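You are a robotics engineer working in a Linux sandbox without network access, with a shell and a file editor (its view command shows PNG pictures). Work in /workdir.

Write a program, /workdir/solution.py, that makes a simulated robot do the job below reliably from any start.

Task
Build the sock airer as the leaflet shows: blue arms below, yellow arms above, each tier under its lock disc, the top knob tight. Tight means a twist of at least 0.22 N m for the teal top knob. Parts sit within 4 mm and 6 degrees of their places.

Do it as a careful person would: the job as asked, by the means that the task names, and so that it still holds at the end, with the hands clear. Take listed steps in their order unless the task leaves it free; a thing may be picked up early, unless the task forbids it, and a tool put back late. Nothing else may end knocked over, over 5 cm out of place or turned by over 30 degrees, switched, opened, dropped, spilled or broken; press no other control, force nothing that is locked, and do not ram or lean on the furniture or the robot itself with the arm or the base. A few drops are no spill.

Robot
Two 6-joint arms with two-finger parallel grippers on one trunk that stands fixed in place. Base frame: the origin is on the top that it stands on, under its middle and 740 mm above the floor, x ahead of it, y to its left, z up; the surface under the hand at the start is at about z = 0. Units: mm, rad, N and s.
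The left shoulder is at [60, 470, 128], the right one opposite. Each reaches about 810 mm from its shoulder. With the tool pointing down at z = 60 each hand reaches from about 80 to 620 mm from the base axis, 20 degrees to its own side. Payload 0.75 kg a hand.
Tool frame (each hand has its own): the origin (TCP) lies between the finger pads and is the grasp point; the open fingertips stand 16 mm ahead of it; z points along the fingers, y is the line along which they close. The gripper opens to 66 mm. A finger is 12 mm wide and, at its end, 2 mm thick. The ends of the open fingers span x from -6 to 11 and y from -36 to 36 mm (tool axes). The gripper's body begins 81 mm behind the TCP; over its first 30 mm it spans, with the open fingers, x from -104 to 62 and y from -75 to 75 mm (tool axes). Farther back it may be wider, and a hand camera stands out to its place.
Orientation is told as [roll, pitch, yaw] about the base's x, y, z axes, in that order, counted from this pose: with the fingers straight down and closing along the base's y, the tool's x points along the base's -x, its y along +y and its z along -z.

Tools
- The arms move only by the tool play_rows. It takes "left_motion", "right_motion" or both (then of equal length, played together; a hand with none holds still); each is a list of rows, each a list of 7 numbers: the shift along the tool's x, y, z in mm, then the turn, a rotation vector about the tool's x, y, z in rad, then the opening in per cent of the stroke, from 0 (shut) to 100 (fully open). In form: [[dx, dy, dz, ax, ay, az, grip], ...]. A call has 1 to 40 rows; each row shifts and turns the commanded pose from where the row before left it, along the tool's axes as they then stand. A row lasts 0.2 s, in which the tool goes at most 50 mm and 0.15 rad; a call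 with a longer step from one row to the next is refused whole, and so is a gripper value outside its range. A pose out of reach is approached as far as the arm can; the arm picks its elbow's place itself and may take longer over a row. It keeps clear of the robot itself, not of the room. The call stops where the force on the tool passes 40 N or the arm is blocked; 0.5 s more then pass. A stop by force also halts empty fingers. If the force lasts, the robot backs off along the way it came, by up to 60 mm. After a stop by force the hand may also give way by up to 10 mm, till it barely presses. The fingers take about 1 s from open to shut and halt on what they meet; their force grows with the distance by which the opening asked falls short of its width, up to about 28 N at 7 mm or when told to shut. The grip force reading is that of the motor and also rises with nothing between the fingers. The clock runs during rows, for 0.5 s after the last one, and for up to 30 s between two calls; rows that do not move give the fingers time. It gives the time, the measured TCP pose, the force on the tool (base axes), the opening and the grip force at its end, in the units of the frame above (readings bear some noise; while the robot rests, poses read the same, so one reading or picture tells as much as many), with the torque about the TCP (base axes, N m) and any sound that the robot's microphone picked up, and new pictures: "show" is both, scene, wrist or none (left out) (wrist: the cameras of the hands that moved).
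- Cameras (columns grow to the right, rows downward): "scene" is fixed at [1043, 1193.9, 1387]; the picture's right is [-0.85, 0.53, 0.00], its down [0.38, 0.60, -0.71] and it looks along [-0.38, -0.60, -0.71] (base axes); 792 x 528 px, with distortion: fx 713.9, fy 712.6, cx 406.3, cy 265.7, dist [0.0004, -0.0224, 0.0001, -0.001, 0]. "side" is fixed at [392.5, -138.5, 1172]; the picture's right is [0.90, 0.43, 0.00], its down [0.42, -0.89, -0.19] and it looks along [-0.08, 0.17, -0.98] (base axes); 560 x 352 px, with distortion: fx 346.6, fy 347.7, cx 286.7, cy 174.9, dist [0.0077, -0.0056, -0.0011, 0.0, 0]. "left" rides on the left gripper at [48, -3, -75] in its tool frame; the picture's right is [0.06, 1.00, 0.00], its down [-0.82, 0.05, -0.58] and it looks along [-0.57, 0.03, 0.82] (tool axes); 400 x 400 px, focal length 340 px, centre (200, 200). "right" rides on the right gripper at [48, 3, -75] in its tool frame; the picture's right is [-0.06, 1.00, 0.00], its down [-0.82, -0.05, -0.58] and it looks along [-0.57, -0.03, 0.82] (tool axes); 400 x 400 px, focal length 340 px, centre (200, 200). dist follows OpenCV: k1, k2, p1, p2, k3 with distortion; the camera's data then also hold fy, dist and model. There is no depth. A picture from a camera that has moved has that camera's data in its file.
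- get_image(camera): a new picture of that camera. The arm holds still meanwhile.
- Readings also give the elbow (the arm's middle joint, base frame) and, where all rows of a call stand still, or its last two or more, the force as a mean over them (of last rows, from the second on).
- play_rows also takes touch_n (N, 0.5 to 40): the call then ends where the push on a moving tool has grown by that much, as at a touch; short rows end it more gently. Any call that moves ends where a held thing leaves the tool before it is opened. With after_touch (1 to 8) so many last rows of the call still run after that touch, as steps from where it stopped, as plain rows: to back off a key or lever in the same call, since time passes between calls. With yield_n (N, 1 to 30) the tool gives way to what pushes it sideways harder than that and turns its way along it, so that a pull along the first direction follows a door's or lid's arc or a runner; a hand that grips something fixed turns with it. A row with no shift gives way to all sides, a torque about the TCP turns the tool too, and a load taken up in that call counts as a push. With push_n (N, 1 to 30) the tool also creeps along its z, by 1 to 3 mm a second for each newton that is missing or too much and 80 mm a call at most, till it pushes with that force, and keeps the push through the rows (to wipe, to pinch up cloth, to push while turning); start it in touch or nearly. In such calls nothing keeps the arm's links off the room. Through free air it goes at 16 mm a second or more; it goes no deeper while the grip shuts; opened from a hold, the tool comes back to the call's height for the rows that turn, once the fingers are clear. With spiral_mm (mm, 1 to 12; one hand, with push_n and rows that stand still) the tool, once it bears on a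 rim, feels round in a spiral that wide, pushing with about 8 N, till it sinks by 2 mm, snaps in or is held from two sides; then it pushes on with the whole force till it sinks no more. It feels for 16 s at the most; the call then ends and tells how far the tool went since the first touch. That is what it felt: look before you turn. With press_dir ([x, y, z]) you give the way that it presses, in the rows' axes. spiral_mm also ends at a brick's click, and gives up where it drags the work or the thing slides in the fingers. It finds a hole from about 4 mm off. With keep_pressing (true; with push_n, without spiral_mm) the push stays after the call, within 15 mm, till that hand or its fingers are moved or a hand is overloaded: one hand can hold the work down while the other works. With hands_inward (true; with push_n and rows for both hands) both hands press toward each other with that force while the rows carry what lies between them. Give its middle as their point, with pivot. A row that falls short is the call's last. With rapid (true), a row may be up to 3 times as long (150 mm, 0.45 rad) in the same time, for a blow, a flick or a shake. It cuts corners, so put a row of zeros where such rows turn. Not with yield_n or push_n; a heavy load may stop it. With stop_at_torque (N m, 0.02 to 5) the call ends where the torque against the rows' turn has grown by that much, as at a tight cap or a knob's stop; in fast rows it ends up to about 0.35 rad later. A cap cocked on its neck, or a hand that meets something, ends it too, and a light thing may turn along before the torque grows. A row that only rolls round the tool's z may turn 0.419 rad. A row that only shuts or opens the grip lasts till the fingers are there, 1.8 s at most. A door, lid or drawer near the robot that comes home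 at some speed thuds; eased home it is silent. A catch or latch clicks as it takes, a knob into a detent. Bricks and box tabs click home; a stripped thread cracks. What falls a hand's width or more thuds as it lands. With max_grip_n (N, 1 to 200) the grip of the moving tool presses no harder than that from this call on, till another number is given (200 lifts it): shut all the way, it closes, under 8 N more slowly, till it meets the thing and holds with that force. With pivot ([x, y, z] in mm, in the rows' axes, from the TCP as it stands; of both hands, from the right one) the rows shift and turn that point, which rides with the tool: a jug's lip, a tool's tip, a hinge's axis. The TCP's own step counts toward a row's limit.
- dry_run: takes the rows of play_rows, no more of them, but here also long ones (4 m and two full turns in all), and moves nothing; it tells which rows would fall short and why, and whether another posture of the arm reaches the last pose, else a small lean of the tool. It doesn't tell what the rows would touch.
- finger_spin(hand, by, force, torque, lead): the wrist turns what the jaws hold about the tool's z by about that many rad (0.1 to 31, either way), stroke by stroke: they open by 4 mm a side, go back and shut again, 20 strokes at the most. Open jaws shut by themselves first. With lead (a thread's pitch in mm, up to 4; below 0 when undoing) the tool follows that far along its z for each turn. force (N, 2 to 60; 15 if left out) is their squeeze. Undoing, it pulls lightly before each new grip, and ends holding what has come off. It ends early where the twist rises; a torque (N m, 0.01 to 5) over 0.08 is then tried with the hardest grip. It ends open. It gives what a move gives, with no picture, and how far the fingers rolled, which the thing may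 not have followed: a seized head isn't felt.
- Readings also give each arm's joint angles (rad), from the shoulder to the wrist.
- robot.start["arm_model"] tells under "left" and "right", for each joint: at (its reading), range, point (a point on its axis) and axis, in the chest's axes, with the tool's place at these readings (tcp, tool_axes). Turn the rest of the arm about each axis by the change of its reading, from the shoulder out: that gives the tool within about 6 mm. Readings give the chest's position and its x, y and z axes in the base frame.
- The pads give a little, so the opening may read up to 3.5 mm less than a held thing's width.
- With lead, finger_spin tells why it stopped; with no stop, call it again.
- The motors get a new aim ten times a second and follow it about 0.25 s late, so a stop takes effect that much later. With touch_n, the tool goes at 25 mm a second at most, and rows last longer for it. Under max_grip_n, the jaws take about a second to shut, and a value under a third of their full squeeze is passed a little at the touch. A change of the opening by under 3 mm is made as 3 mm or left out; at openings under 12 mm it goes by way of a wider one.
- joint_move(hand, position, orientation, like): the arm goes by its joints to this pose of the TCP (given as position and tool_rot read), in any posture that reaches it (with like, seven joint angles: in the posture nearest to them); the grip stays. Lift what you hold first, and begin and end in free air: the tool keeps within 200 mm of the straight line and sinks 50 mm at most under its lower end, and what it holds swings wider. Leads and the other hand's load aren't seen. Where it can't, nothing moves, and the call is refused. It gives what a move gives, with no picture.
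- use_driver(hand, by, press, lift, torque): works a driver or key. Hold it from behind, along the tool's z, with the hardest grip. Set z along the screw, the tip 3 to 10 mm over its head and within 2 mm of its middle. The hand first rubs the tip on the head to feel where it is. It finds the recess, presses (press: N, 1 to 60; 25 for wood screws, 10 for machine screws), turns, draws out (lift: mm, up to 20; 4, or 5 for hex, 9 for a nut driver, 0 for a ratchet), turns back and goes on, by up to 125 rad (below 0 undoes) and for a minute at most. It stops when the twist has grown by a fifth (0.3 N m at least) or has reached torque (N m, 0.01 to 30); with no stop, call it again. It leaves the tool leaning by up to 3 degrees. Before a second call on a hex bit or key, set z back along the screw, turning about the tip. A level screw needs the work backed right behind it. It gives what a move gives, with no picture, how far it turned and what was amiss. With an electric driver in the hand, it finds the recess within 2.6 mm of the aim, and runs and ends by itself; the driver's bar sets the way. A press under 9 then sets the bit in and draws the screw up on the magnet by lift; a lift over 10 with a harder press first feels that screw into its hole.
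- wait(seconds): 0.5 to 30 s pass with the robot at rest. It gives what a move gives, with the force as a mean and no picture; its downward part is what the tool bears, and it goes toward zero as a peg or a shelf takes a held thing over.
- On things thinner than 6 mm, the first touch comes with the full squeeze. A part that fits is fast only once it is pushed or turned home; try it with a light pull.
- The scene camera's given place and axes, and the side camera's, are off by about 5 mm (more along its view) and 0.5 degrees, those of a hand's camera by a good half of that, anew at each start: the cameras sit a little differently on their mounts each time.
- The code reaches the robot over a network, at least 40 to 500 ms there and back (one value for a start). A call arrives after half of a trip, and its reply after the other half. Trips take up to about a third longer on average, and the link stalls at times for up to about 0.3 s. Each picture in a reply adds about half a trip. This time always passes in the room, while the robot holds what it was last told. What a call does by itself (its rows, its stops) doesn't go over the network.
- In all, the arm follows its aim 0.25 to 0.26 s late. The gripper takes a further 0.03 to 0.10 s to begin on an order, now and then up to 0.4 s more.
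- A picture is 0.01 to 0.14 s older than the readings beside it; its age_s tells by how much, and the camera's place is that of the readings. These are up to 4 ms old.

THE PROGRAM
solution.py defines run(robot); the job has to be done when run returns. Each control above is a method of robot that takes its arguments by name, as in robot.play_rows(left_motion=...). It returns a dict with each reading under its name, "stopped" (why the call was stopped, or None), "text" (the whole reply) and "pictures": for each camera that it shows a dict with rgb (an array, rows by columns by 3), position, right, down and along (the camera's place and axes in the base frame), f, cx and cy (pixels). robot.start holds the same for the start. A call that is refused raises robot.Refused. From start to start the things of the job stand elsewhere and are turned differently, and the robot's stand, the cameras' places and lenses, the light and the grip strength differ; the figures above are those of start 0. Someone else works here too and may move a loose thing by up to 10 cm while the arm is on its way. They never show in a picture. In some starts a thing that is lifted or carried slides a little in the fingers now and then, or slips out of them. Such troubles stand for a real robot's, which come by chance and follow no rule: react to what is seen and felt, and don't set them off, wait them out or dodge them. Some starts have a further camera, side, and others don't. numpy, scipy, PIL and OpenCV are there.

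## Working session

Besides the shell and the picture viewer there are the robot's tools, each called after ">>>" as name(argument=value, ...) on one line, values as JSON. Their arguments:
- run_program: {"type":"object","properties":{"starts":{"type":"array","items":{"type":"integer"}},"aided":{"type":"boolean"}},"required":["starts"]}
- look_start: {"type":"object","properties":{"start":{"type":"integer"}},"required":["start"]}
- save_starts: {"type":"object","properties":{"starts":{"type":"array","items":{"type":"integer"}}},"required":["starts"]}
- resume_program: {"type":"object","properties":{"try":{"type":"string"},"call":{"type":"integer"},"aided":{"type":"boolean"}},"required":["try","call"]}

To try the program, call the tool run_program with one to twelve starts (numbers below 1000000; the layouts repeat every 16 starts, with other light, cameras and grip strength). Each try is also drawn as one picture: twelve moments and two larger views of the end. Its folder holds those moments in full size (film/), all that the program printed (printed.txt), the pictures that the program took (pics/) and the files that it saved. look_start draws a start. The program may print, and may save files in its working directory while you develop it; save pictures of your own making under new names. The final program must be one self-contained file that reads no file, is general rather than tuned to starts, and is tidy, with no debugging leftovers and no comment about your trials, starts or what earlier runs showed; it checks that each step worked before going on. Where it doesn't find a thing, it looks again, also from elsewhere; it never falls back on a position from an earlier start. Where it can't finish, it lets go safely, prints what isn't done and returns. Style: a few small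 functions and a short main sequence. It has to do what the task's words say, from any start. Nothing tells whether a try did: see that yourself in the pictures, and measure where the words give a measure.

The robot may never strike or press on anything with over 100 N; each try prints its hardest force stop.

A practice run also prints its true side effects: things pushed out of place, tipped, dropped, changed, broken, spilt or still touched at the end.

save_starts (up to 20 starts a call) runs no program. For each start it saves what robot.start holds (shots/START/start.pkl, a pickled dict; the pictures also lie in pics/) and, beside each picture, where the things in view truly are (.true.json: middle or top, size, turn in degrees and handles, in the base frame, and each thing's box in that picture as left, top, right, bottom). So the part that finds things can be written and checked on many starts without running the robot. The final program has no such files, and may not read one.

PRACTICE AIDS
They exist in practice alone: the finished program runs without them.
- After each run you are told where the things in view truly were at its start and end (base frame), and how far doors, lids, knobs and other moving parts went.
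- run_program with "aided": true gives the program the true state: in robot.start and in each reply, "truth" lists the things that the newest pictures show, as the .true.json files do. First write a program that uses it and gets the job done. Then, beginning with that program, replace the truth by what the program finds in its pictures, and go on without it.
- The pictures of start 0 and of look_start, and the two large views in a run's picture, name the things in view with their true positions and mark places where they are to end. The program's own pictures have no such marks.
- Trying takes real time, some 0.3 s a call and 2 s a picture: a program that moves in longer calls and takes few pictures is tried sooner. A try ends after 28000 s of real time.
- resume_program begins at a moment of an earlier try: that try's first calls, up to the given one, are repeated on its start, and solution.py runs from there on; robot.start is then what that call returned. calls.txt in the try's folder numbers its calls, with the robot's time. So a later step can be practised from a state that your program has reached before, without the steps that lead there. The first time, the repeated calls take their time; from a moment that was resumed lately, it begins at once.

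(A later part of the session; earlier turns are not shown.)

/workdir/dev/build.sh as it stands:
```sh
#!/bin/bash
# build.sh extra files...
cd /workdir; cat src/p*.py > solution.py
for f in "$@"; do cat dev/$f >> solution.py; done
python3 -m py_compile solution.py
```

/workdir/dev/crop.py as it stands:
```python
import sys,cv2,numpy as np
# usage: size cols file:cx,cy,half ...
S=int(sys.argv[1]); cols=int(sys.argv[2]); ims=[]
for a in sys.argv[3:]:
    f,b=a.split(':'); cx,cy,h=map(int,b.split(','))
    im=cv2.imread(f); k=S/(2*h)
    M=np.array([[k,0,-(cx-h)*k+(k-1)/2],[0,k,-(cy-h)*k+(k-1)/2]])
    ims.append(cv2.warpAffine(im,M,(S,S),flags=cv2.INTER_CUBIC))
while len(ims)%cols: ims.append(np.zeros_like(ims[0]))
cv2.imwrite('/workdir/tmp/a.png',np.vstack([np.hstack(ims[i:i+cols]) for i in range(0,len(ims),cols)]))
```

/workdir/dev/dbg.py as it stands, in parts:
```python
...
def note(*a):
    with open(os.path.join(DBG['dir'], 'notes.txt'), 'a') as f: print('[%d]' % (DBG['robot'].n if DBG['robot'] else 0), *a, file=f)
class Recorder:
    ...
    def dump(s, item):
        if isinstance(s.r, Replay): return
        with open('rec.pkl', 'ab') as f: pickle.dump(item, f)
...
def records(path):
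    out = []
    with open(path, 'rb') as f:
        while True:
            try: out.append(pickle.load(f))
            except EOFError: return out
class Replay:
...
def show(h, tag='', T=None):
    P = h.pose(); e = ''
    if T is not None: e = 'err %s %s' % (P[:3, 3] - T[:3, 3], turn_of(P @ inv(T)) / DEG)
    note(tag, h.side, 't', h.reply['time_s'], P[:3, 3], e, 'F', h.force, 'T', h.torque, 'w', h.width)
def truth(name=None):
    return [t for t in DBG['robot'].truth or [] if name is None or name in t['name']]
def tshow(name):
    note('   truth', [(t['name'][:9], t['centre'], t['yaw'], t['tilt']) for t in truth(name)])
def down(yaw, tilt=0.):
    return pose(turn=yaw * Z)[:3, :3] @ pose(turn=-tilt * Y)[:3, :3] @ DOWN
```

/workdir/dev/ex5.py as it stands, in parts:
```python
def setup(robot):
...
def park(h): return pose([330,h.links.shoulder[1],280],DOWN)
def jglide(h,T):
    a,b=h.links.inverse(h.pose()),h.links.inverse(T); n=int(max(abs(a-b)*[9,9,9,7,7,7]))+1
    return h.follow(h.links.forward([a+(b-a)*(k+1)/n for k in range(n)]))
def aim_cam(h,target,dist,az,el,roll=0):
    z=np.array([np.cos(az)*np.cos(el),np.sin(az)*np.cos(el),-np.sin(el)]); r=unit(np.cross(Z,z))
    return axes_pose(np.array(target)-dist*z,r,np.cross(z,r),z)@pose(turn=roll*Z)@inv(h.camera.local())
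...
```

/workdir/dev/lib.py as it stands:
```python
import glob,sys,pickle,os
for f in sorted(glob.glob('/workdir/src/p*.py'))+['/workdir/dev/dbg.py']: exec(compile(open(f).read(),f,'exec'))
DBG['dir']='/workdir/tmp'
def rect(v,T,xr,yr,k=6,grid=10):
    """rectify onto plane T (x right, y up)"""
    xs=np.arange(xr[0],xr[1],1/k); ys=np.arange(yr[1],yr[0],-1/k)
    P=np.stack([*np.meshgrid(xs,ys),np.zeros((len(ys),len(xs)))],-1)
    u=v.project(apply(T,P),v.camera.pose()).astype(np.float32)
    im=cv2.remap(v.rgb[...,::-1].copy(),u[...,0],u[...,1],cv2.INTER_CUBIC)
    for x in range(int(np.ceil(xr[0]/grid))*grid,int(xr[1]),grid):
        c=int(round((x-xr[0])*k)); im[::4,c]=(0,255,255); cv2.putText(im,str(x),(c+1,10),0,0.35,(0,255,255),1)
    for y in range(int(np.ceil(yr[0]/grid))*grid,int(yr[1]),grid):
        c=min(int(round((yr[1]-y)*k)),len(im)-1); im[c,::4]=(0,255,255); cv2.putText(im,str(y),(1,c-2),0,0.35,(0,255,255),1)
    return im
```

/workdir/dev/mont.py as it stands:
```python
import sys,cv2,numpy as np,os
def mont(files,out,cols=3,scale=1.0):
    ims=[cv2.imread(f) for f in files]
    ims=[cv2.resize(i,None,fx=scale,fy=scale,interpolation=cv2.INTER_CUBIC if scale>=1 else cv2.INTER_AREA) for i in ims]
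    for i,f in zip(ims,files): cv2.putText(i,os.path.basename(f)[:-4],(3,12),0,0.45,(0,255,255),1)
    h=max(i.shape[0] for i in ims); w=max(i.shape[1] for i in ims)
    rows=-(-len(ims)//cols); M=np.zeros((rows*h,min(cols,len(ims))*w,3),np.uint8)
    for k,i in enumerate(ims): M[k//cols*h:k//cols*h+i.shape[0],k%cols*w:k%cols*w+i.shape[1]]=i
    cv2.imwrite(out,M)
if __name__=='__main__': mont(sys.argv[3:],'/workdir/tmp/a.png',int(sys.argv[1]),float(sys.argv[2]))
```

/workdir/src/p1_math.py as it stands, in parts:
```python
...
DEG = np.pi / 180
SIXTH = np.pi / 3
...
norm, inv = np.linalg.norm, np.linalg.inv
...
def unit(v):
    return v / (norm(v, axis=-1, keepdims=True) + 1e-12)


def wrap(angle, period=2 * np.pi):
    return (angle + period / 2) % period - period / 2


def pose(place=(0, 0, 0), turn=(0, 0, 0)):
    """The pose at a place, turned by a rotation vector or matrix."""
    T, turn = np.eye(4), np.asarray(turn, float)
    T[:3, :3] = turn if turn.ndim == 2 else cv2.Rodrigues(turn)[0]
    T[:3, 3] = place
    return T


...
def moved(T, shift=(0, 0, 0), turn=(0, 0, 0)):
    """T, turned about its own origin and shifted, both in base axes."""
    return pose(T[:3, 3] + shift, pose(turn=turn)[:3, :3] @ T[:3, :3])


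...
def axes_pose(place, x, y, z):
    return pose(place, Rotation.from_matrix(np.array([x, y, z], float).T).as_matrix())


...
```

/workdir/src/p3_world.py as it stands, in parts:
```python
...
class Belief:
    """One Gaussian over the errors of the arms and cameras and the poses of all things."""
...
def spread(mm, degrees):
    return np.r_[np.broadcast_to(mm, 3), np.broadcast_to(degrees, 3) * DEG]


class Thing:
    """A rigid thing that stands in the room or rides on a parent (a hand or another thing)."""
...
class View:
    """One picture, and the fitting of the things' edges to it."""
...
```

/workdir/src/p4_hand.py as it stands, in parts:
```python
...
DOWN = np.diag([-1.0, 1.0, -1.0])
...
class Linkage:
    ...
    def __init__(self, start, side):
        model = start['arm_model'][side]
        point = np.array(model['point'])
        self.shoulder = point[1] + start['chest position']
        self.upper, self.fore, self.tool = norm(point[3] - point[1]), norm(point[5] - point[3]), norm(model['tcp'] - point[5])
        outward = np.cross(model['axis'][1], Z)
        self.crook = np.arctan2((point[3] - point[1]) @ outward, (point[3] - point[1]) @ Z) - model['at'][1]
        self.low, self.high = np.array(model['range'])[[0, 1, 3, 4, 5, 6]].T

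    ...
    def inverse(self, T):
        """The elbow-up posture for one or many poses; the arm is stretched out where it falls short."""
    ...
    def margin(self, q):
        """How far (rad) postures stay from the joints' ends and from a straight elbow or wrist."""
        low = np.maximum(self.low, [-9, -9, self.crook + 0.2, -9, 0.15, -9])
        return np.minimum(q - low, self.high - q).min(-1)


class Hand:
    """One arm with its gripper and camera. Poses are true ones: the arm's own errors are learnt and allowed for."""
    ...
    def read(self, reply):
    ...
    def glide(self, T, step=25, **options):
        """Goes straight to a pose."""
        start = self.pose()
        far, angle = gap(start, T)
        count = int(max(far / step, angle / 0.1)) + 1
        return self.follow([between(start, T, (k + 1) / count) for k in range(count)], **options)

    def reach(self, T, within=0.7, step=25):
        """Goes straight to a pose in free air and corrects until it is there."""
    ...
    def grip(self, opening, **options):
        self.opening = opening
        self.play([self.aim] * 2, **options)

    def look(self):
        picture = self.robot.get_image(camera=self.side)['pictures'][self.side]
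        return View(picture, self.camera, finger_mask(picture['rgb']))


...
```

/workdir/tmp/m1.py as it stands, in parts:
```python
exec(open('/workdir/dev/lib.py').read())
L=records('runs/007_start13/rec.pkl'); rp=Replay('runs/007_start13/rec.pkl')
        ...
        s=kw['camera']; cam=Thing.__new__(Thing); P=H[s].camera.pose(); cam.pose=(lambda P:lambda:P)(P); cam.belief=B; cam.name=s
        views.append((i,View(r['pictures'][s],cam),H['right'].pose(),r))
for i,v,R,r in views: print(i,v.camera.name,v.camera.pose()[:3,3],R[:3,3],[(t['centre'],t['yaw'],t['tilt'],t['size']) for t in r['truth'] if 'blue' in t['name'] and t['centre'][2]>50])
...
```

View /workdir/tmp/a.png

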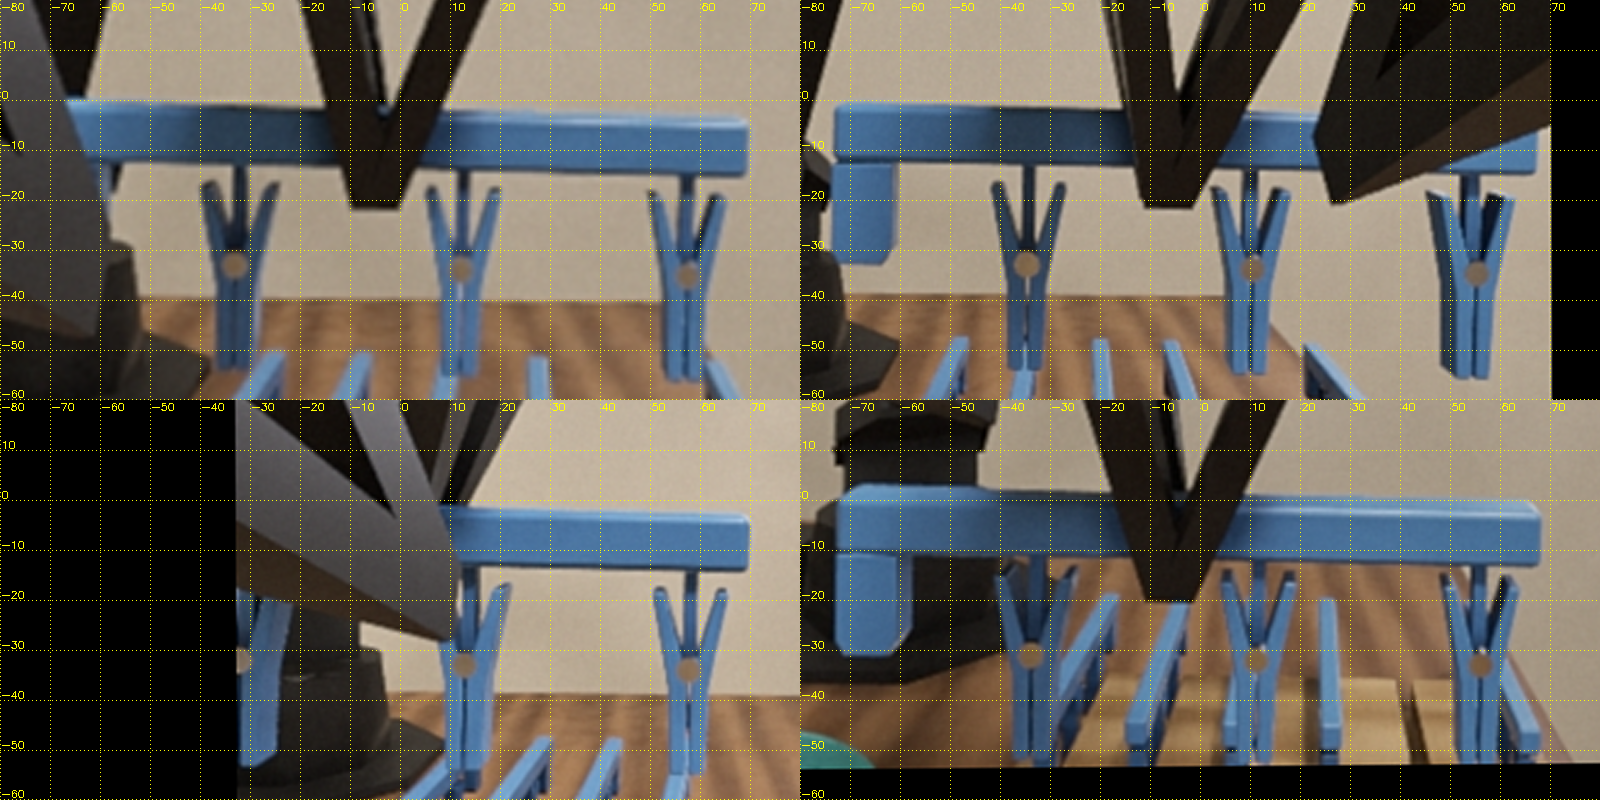

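```bash
cd /workdir; python3 dev/crop.py 520 3 runs/007_start13/pics/077_left.png:195,85,65 runs/007_start13/pics/069_left.png:135,100,55 runs/007_start13/pics/057_left.png:125,150,45; ls runs/004_start13/pics/*.png | xargs -n1 basename | tr '\n' ' '
```

```text
000_left.png 000_right.png 000_scene.png 000_side.png 019_right.png 023_right.png 030_right.png 035_right.png 040_right.png 045_right.png 052_right.png 056_right.png 058_right.png 061_right.png 066_left.png 071_left.png 076_left.png 081_left.png 085_left.png 090_left.png 095_left.png 100_left.png 
```

View /workdir/tmp/a.png

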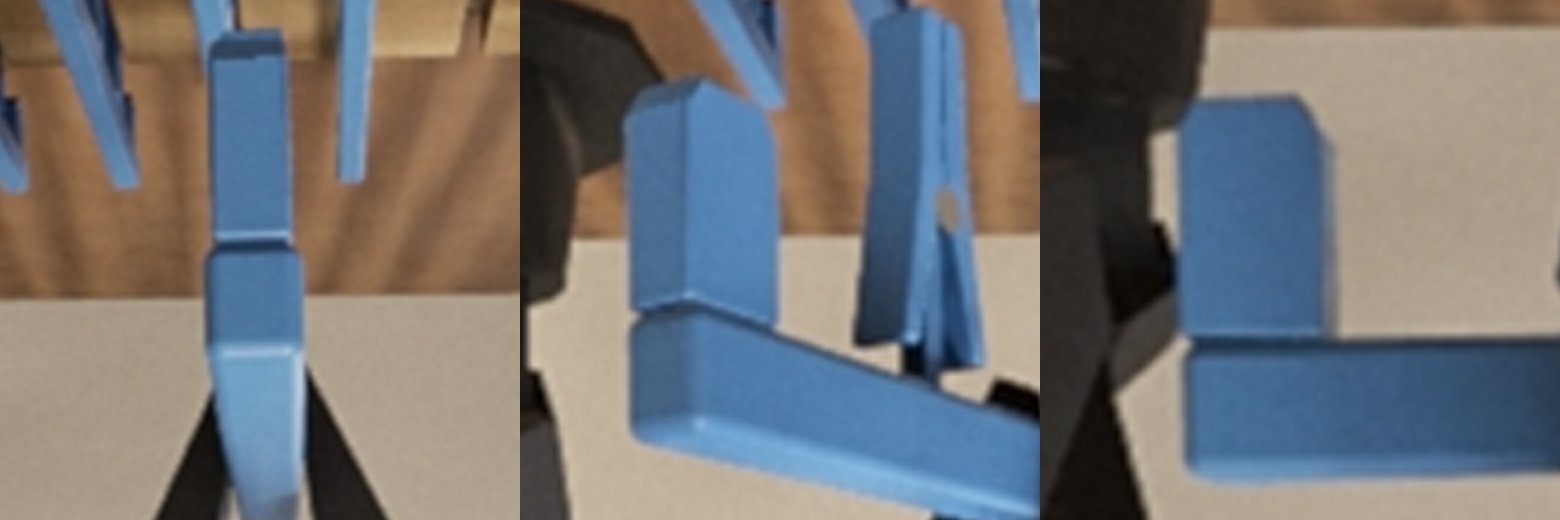

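```bash
cd /workdir; cat > tmp/m2.py <<'EOF'
exec(open('/workdir/dev/lib.py').read())
import json
ims=[]
for s in range(16):
    st=pickle.load(open(f'shots/{s}/start.pkl','rb'))
    pic=st['pictures'].get('side',st['pictures']['scene'])
    B=Belief(); cam=Thing(B,'c',None,axes_pose(pic['position'],pic['right'],pic['down'],pic['along']),spread(1,1))
    v=View(pic,cam)
    k=0.33
    im=rect(v,axes_pose([0,0,25],-Y,X,Z),(-560,620),(-160,580),k,100)
    T={}
    for f in glob.glob(f'shots/{s}/pics/*.true.json'):
        j=json.load(open(f)); j=j if isinstance(j,list) else j.get('things',j)
        for t in j: T[(t['name'],tuple(t['centre']))]=t
    for t in T.values():
        c=t['centre']; u=(int((-c[1]+560)*k),int((580-c[0])*k)); cv2.circle(im,u,2,(0,0,255),-1)
    for y in (470,-470): cv2.circle(im,(int((-y+560)*k),int((580-60)*k)),int(430*k),(255,255,255),1)
    cv2.putText(im,str(s),(20,30),0,0.8,(0,255,0),2)
    ims.append(im)
    f=[t for t in T.values() if 'foot' in t['name']][0]; c=np.array(f['centre'][:2])
    print(s,c,f['yaw'],'DL %.0f DR %.0f'%(norm(c-[60,470]),norm(c-[60,-470])), 'side' in st['pictures'])
cv2.imwrite('tmp/a.png',np.vstack([np.hstack(ims[i:i+4]) for i in range(0,16,4)]))
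EOF
python3 tmp/m2.py
```

```text
0 [220. 150.] 90.0 DL 358 DR 640 True
1 [179.  46.] 78.0 DL 440 DR 530 True
2 [176.  24.] 177.0 DL 461 DR 507 True
3 [222.   1.] 180.0 DL 496 DR 498 True
4 [252. -30.] -97.0 DL 536 DR 480 True
5 [233.  62.] 92.0 DL 443 DR 559 True
6 [247.  58.] -81.0 DL 452 DR 560 True
7 [220.  50.] 90.0 DL 449 DR 544 True
8 [197.  31.] 87.0 DL 460 DR 519 True
9 [185.   2.] 96.0 DL 484 DR 488 True
10 [186.  79.] 95.0 DL 411 DR 563 True
11 [229.  24.] 93.0 DL 477 DR 522 True
12 [198.  -8.] 77.0 DL 498 DR 482 True
13 [216.  84.] 89.0 DL 416 DR 576 True
14 [220. -50.] 90.0 DL 544 DR 449 True
15 [184.  75.] 93.0 DL 414 DR 559 True
```

View /workdir/tmp/a.png

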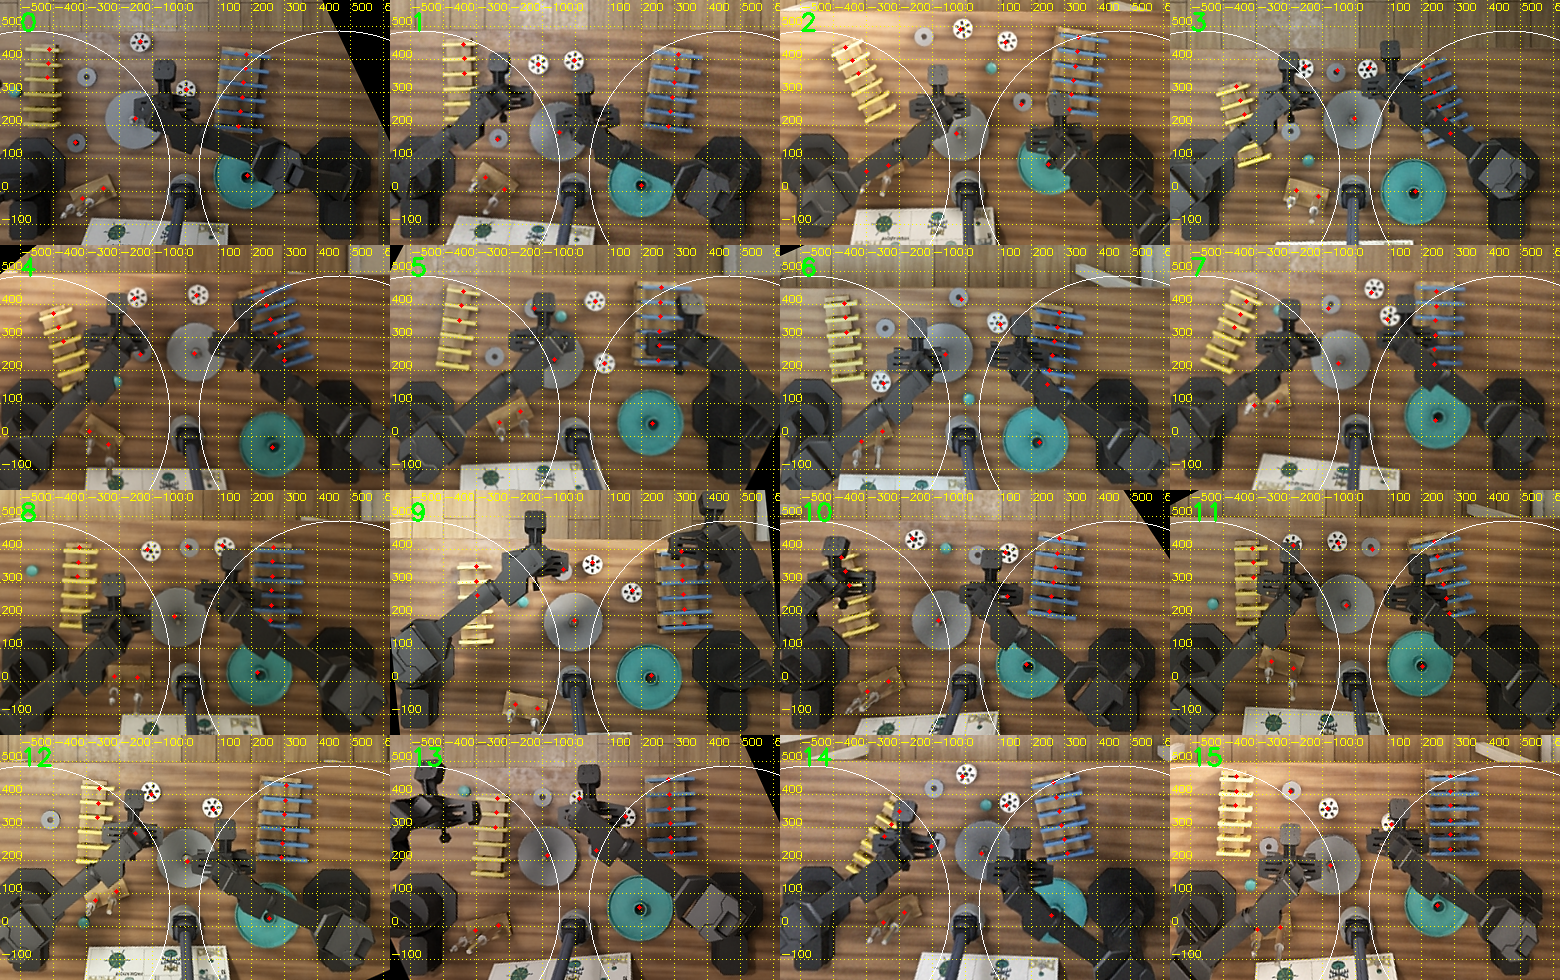

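```bash
cd /workdir; sed -n '1,/^def run/p' dev/ex5.py | head -n -1 > dev/exbase.py
cat > dev/ex6.py <<'EOF'
def knob_at(robot,B):
    pic=robot.start['pictures']['side']; C=axes_pose(pic['position'],pic['right'],pic['down'],pic['along'])
    hsv=cv2.cvtColor(pic['rgb'],cv2.COLOR_RGB2HSV); m=((abs(hsv[...,0].astype(int)-85)<12)&(hsv[...,1]>60)).astype(np.uint8)
    n,l,s,c=cv2.connectedComponentsWithStats(m); i=[k for k in range(1,n) if 40<s[k,4]<200][0]
    d=C[:3,:3]@np.r_[(c[i]+.5-[pic['cx'],pic['cy']])/pic['f'],1]; return C[:3,3]+d*(20-C[2,3])/d[2]
def views(h,tg,lst,tag):
    d=np.array(tg)-h.links.shoulder; a0=np.arctan2(d[1],d[0])
    for dist,az,el,roll in lst:
        T=aim_cam(h,tg,dist,a0+az*DEG,el*DEG,roll*DEG); m=h.links.margin(h.links.inverse(T))
        if m<0.02: note('skip',tag,dist,az,el,m); continue
        jglide(h,T); show(h,tag,T); h.look()
def run(robot):
    B,H,things=setup(robot); L,R=H['left'],H['right']
    k=knob_at(robot,B); note('knob',k)
    lp,sp,dish,foot=(truth(n)[0] for n in ('long airer','short airer','dish','foot'))
    note(lp,sp,dish,foot)
    views(L,[k[0],k[1],12],[(170,0,60,0),(170,30,45,0),(170,60,80,0)],'knob')
    jglide(L,pose([200,330,330],DOWN))
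    views(R,dish['centre'],[(260,0,70,0),(170,0,55,0),(190,-30,45,0)],'dish')
    jglide(R,park(R))
    # long pole
    G=pose(lp['centre'][:2]+[197.],down(np.pi/6+wrap(lp['yaw']*DEG-np.pi/6,SIXTH)+np.pi/2-2*SIXTH))
    L.grip(40); jglide(L,moved(G,[0,0,70])); L.reach(moved(G,[0,0,50])); L.look(); L.reach(G); show(L,'pole',G); L.look(); L.grip(0); show(L,'gripped'); L.look()
    L.glide(moved(G,[0,0,70]),8); show(L,'lifted'); tshow('pole')
    S=pose([260,120,290],down(-60*DEG)); jglide(L,S); L.reach(S); L.look(); tshow('pole')
    for tg,dist,az,el in (([260,120,200],300,80,0),([260,120,250],170,80,0),([260,120,135],170,80,-10)):
        T=aim_cam(R,tg,dist,az*DEG,el*DEG); note('margin',R.links.margin(R.links.inverse(T)))
        jglide(R,T); show(R,'obs',T); R.look()
    T=aim_cam(R,[260,20,200],190,80*DEG,0); jglide(R,T)
    S2=pose([250,190,270],down(-100*DEG,55*DEG)); jglide(L,S2); R.look(); tshow('pole')
    jglide(R,park(R)); jglide(L,S)
    jglide(L,moved(G,[0,0,70])); L.reach(moved(G,[0,0,40])); L.glide(G,6); show(L,'back',G); L.grip(40); L.glide(moved(G,[0,0,70])); L.look(); tshow('pole')
    G=pose(sp['centre'][:2]+[139.],down(np.pi/6+wrap(sp['yaw']*DEG-np.pi/6,SIXTH)+np.pi/2-2*SIXTH))
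    L.reach(moved(G,[0,0,110])); L.reach(moved(G,[0,0,50])); L.look(); L.reach(G); show(L,'pole',G); L.look(); L.grip(0); show(L,'gripped'); L.look()
    L.glide(moved(G,[0,0,200]),10); show(L,'lifted'); tshow('pole')
    jglide(L,S); L.reach(S); L.look(); tshow('pole')
    for tg,dist,az,el in (([260,120,230],250,80,0),([260,120,270],160,50,5),([260,120,190],170,80,-10)):
        T=aim_cam(R,tg,dist,az*DEG,el*DEG); note('margin',R.links.margin(R.links.inverse(T)))
        jglide(R,T); show(R,'obs',T); R.look()
    pickle.dump((B.mean,B.cov),open('belief.pkl','wb'))
EOF
python3 - <<'EOF'
import json,glob
for s in (15,):
    j=json.load(open(f'/workdir/shots/{s}/pics/000_side.true.json'))
    for t in (j if isinstance(j,list) else j['things']): print(t['name'],t['centre'],t['yaw'],t['size'])
EOF
dev/build.sh dbg.py exbase.py ex6.py
```

```text
airer foot [184.0, 75.0, 31.0] 93.0 [180.0, 180.0, 62.0]
teal drip dish [62.0, -250.0, 15.0] 86.0 [200.0, 200.0, 30.0]
long airer pole [-2.0, 226.0, 111.0] 97.0 [26.0, 26.0, 189.0]
white hub [309.0, -110.0, 12.0] -90.0 [57.0, 57.0, 24.0]
long blue arm [453.0, -289.0, 33.0] 90.0 [144.0, 10.0, 54.0]
long blue arm [409.0, -290.0, 33.0] 90.0 [144.0, 10.0, 54.0]
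long blue arm [365.0, -290.0, 33.0] 90.0 [144.0, 10.0, 54.0]
long blue arm [321.0, -290.0, 33.0] 90.0 [144.0, 10.0, 54.0]
long blue arm [277.0, -290.0, 33.0] 90.0 [144.0, 10.0, 54.0]
long blue arm [233.0, -291.0, 33.0] 90.0 [144.0, 10.0, 54.0]
grey lock disc [409.0, 196.0, 5.0] -140.0 [58.0, 58.0, 10.0]
short airer pole [-10.0, 295.0, 88.0] 97.0 [26.0, 26.0, 143.0]
white hub [356.0, 82.0, 12.0] -85.0 [57.0, 57.0, 24.0]
short yellow arm [453.0, 358.0, 33.0] 87.0 [98.0, 10.0, 54.0]
short yellow arm [409.0, 360.0, 33.0] 87.0 [98.0, 10.0, 54.0]
short yellow arm [365.0, 362.0, 33.0] 87.0 [98.0, 10.0, 54.0]
```

>>> run_program(starts=[15], aided=true)

```text
start 15: the program ran to its end; ended at 163 s after 107 calls; force stops 0; side effects: sa pole2 is still touched; picture: runs/008_start15/film.png
truly, at the start (base frame, mm): airer foot middle [184.0, 75.0, 31.0], turned 93.0 degrees; teal drip dish middle [62.0, -250.0, 15.0], turned 86.0 degrees; long airer pole middle [-2.0, 226.0, 111.0], turned 97.0 degrees; white hub middle [309.0, -110.0, 12.0], turned -90.0 degrees; long blue arm middle [453.0, -289.0, 33.0], turned 90.0 degrees; long blue arm middle [409.0, -290.0, 33.0], turned 90.0 degrees; long blue arm middle [365.0, -290.0, 33.0], turned 90.0 degrees; long blue arm middle [321.0, -290.0, 33.0], turned 90.0 degrees; long blue arm middle [277.0, -290.0, 33.0], turned 90.0 degrees; long blue arm middle [233.0, -291.0, 33.0], turned 90.0 degrees; grey lock disc middle [409.0, 196.0, 5.0], turned -140.0 degrees; short airer pole middle [-10.0, 295.0, 88.0], turned 97.0 degrees; white hub middle [356.0, 82.0, 12.0], turned -85.0 degrees; short yellow arm middle [453.0, 358.0, 33.0], turned 87.0 degrees; short yellow arm middle [409.0, 360.0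, 33.0], turned 87.0 degrees; short yellow arm middle [365.0, 362.0, 33.0], turned 87.0 degrees
truly, at the end (base frame, mm): airer foot middle [184.0, 75.0, 31.0], turned 93.0 degrees; teal drip dish middle [62.0, -250.0, 15.0], turned 86.0 degrees; long airer pole middle [-1.0, 226.0, 111.0], turned 97.0 degrees; white hub middle [309.0, -110.0, 12.0], turned -90.0 degrees; long blue arm middle [453.0, -289.0, 33.0], turned 90.0 degrees; long blue arm middle [409.0, -290.0, 33.0], turned 90.0 degrees; long blue arm middle [365.0, -290.0, 33.0], turned 90.0 degrees; long blue arm middle [321.0, -290.0, 33.0], turned 90.0 degrees; long blue arm middle [277.0, -290.0, 33.0], turned 90.0 degrees; long blue arm middle [233.0, -291.0, 33.0], turned 90.0 degrees; grey lock disc middle [409.0, 196.0, 5.0], turned -140.0 degrees; short airer pole middle [260.0, 116.0, 234.0], turned 30.0 degrees; white hub middle [356.0, 82.0, 12.0], turned -85.0 degrees; short yellow arm middle [453.0, 358.0, 33.0], turned 87.0 degrees; short yellow arm middle [409.0, 360.0, 33.0], turned 87.0 degrees; short yellow arm middle [365.0, 362.0, 33.0], turned 87.0 degrees
```

```bash
cd /workdir; cut -c1-220 runs/008_start15/notes.txt | grep -v ' cal ' ; python3 dev/mont.py 6 0.66 $(ls runs/008_start15/pics/*.png | tail -n 24)
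```

```text
[3] park left t 4.0 [329.  468.8 280.8] err [-1.  -1.2  0.8] [-0.11 -0.11  0.23] F [-2.   0.2 -2.1] T [ 0.04 -0.09  0.  ] w 66.0
[4] park right t 6.8 [ 327.2 -469.5  282.3] err [-2.8  0.5  2.3] [ 0.   -0.4   0.11] F [ 0. -1. -2.] T [-0.01 -0.07 -0.02] w 66.0
[6] see left hub(0.97,166,16.9mm,2.8d) !hub(0.00,6,15.4mm,2.9d) foot(0.70,259,12.6mm,2.9d)
[6] [ 0.66  0.05 -0.01 -2.03 -0.13  2.09] [ 0.56 -0.47 -0.1 ] [-0.15  0.44  0.26]
[8] see left hub(0.95,127,3.6mm,0.3d) foot(0.74,240,3.5mm,0.3d)
[8] [ 0.46  0.05 -0.11 -2.2   0.15  1.79] [ 0.29  0.58 -0.82] [1.24 1.36 1.08]
[10] see left hub(0.98,166,1.3mm,0.4d) foot(0.53,224,0.8mm,0.4d) disc(0.67,64,2.0mm,0.4d)
[10] [ 0.71  0.02 -0.   -2.43  0.01  2.02] [-0.23  0.97 -0.66] [1.52 2.33 1.33]
[12] see left !hub(0.00,1,0.4mm,0.1d) foot(0.59,225,0.3mm,0.1d)
[12] [ 0.67  0.    0.01 -2.41  0.03  1.96] [ 0.07  0.89 -0.58] [1.46 2.32 1.46]
[14] see left hub(0.98,149,0.9mm,0.4d) foot(0.80,225,0.6mm,0.4d) disc(0.71,78,1.2mm,0.4d)
[14] [ 0.55 -0.01 -0.03 -2.34 -0.    1.79] [ 0.49  1.63 -0.51] [1.71 2.46 1.94]
[17] see right hub(0.97,42,16.0mm,3.2d) hub(0.93,40,15.3mm,3.2d) foot(0.79,252,12.8mm,3.2d) disc(0.70,61,16.9mm,3.2d)
[17] [-1.44 -0.14 -0.04  2.52  1.44  0.17] [ 0.33 -1.86  0.45] [ 0.45 -0.6  -1.75]
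[18] knob [-364.58   -2.11   20.  ]
[18] {'name': 'long airer pole', 'centre': [-2.0, 226.0, 111.0], 'size': [26.0, 26.0, 189.0], 'yaw': 97.0, 'tilt': 0, 'foot_top_z': [16.0, 205.0]} {'name': 'short airer pole', 'centre': [-10.0, 295.0, 88.0], 'size': [26.
[18] skip knob 170 0 60 -0.19999999999999998
[19]    >> ["left hand out of reach, approached as far as the arm can: row 24 (row 24: the arm would meet the robot's body; short by 25.0 mm and 0.035 rad)"]
[19] knob left t 45.9 [  6.88 -38.11 155.78] err [360.69 -97.49  90.7 ] [ 2.94 -1.01 31.29] F [ 1.   4.8 -0.8] T [ 0.11  0.02 -0.03] w 66.0
[20] skip knob 170 60 80 -0.19999999999999998
[22] dish right t 53.5 [  61.67 -311.27  171.99] err [ 0.1  -0.41 -0.66] [0.36 0.11 0.17] F [-0.1  2.4  1.2] T [-0.07  0.04 -0.03] w 66.0
[24] dish right t 55.0 [  61.73 -298.69   79.01] err [ 0.03 -0.73  1.21] [ 0.02 -0.1   0.3 ] F [0.  2.7 0.2] T [-0.04 -0.04 -0.01] w 66.0
[26] dish right t 57.3 [  24.69 -311.52   82.93] err [-0.71  0.81  0.27] [ 0.23  0.39 -0.19] F [ 0.3  1.4 -0.2] T [ 0.02  0.03 -0.04] w 66.0
[39] pole left t 72.4 [ -1.94 226.11 197.38] err [0.06 0.11 0.38] [ 0.14  0.03 -0.2 ] F [-0.4  1.3 -0.1] T [-0.12  0.   -0.02] w 39.9
[41] gripped left t 74.0 [ -1.45 226.1  196.07]  F [ 0.1 -0.6  3.1] T [0.07 0.06 0.  ] w 13.2
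[43] lifted left t 76.5 [ -1.36 224.38 267.05]  F [ 1.   2.2 -3.9] T [-0.1   0.02 -0.02] w 13.2
[43]    truth [('long aire', [-2.0, 224.0, 181.0], 97.0, 1), ('short air', [-10.0, 295.0, 88.0], 97.0, 0)]
[51]    truth [('long aire', [259.0, 119.0, 206.0], 30.0, 1), ('short air', [-10.0, 295.0, 88.0], 97.0, 0)]
[51] margin 0.22282577171468235
[52] obs right t 89.0 [223.64 -86.37 198.06] err [-0.23 -0.57  1.33] [-0.15  0.    0.09] F [ 0.6 -0.2  1.6] T [-0.08 -0.01  0.06] w 66.0
[53] margin 0.32293040328521816
[54] obs right t 90.9 [245.84  42.19 245.63] err [-0.6  -0.02 -1.1 ] [-0.29  0.39  0.06] F [-1.3 -3.6 -2.3] T [ 0.09  0.   -0.04] w 66.0
[55] margin 0.19546882065888946
[56] obs right t 94.5 [248.36  41.98 116.62] err [ 1.61 -1.98 -1.46] [-0.37 -0.24 -0.29] F [-0.3  0.2  1.6] T [0.04 0.   0.09] w 66.0
[60]    truth [('long aire', [235.0, 120.0, 223.0], -10.0, 56), ('short air', [-10.0, 295.0, 88.0], 97.0, 0)]
[70] back left t 117.8 [ -1.83 225.32 196.16] err [ 0.17 -0.68 -0.84] [-0.06 -0.12 -0.08] F [ 0.3 -1.5  6.4] T [ 0.17 -0.06  0.05] w 13.2
[73]    truth [('long aire', [-2.0, 226.0, 111.0], 97.0, 0), ('short air', [-10.0, 295.0, 88.0], 97.0, 0)]
[89] pole left t 134.6 [-10.14 294.9  139.07] err [-0.14 -0.1   0.07] [-0.01 -0.16 -0.37] F [-0.2 -1.3  1.7] T [ 0.   -0.03 -0.03] w 40.2
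[91] gripped left t 136.1 [-10.64 295.19 138.79]  F [-0.4 -1.4  5.2] T [0.05 0.06 0.05] w 13.2
[93] lifted left t 141.2 [-10.18 297.07 337.66]  F [ 1.3  1.6 -4.3] T [-0.09  0.06 -0.02] w 13.2
[93]    truth [('long aire', [-1.0, 226.0, 111.0], 97.0, 0), ('short air', [-10.0, 298.0, 287.0], 97.0, 0)]
[101]    truth [('long aire', [-1.0, 226.0, 111.0], 97.0, 0), ('short air', [259.0, 116.0, 239.0], 30.0, 1)]
[101] margin 0.25914109414156405
[102] obs right t 154.0 [231.89 -39.34 226.84] err [-0.66 -2.78  0.11] [-0.39  0.04  0.26] F [ 0.1 -0.4  1.2] T [-0.02  0.01  0.03] w 66.0
[103] margin 0.7020826856692661
[104] obs right t 157.5 [213.38  67.84 268.67] err [-2.4   0.77 -4.08] [-0.12  0.42 -0.19] F [-0.5 -2.4 -1.9] T [0.04 0.07 0.04] w 66.0
[105] margin 0.09732780466866445
[106] obs right t 162.5 [246.02  43.78 168.07] err [-0.73 -0.17 -5.  ] [-0.46  0.05 -0.13] F [ 1.8  2.9 -0.5] T [0.03 0.   0.04] w 66.0
```

View /workdir/tmp/a.png

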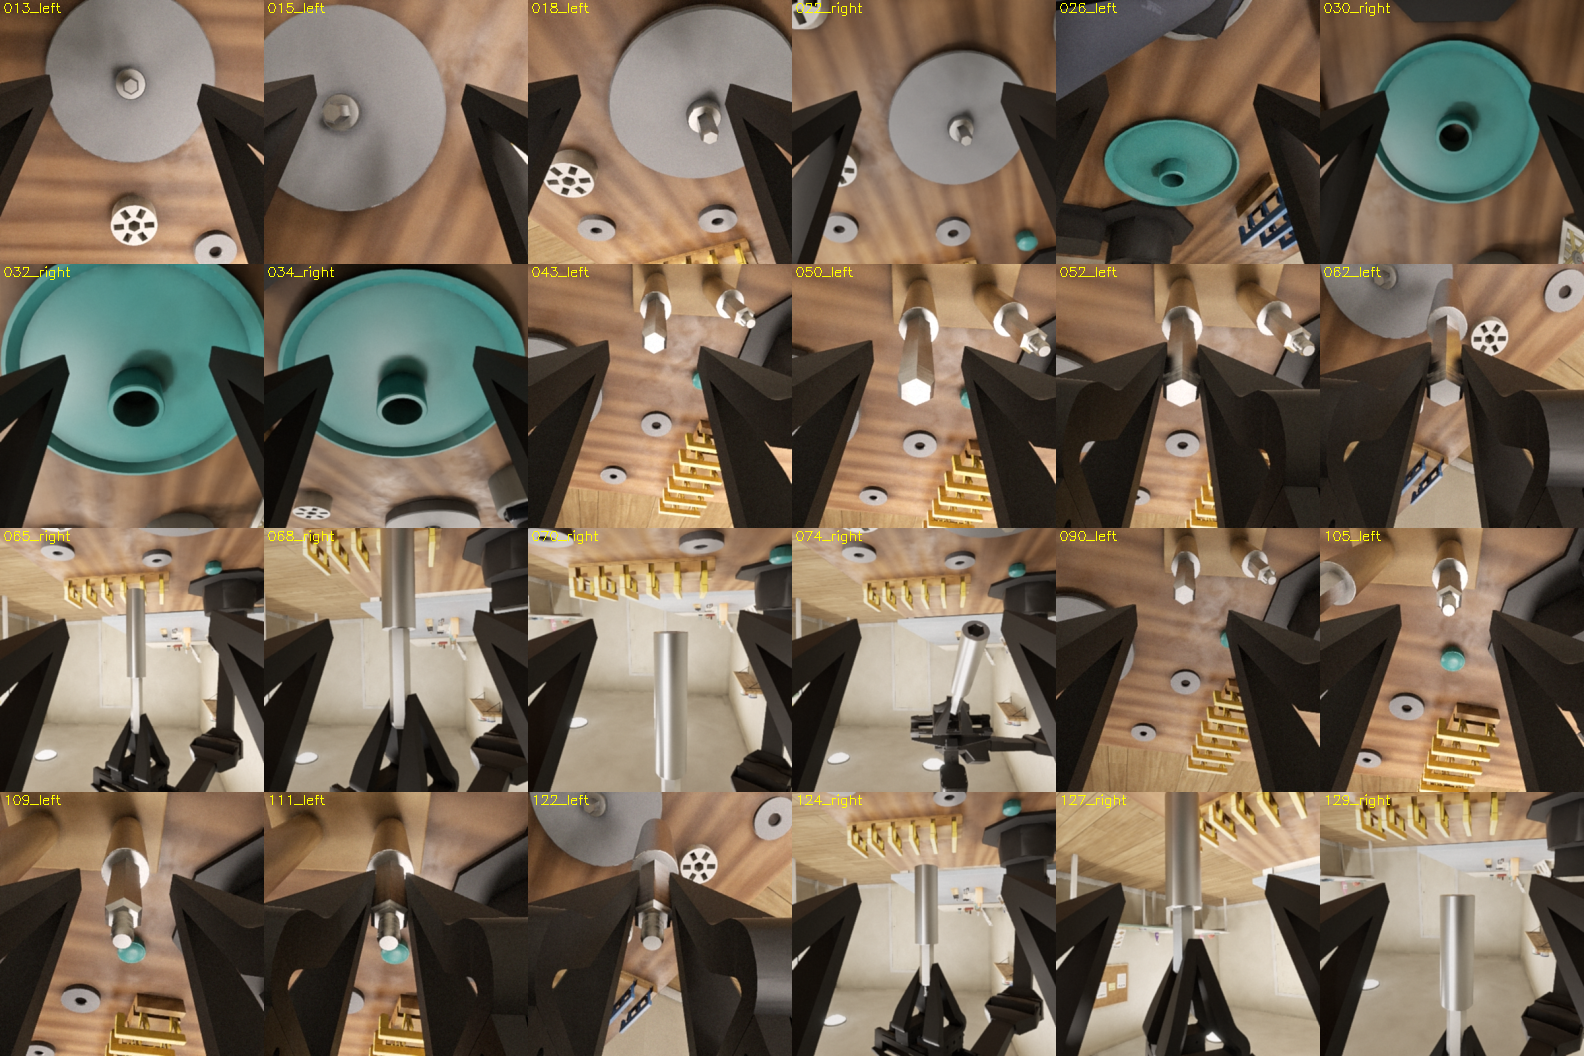

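```bash
cd /workdir; cat >> dev/lib.py <<'EOF'
def load_views(run):
    L=records(f'{run}/rec.pkl'); rp=Replay(f'{run}/rec.pkl')
    B=Belief(); H={s:Hand(rp,B,s) for s in ('left','right')}
    m,c=pickle.load(open(f'{run}/belief.pkl','rb')); n=len(B.mean); B.mean=m[:n]
    names=sorted(os.path.basename(f)[:-4] for f in glob.glob(f'{run}/pics/*.png'))[4:]
    views={}
    for i,(name,kw,r) in enumerate(L[1:]):
        if isinstance(r,str): continue
        if name!='get_image':
            for h in H.values(): h.motors=None; h.read(r)
        else:
            s=kw['camera']; cam=Thing.__new__(Thing); P=H[s].camera.pose(); cam.pose=(lambda P:lambda:P)(P); cam.belief=B; cam.name=s
            v=View(r['pictures'][s],cam); v.hands={k:h.pose() for k,h in H.items()}; v.truth=r.get('truth'); v.width=H[s].width
            views[int(names[len(views)][:3])]=v
    return views
def side_plane(v,c):
    d=np.r_[(np.array(c)-v.camera.pose()[:3,3])[:2],0]; d=unit(d); x=np.cross(d,Z)
    return axes_pose(c,x,Z,-d)
EOF
cat > tmp/m1.py <<'EOF'
exec(open('/workdir/dev/lib.py').read())
V=load_views('runs/008_start15'); ims=[]
for k,c in ((65,[259,119,206-94.5]),(68,[259,119,206-94.5]),(70,[259,119,206-94.5]),(124,[259,116,239-71.5]),(127,[259,116,239-71.5]),(129,[259,116,239-71.5])):
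    ims.append(rect(V[k],side_plane(V[k],c),(-25,25),(-8,198),5))
cv2.imwrite('tmp/a.png',np.hstack(ims))
EOF
python3 tmp/m1.py; cp tmp/a.png tmp/b.png; python3 dev/crop.py 400 4 runs/008_start15/pics/074_right.png:282,158,30 runs/008_start15/pics/062_left.png:192,110,110 runs/008_start15/pics/122_left.png:192,150,110 runs/008_start15/pics/109_left.png:186,150,100
```

```text
(no output)
```

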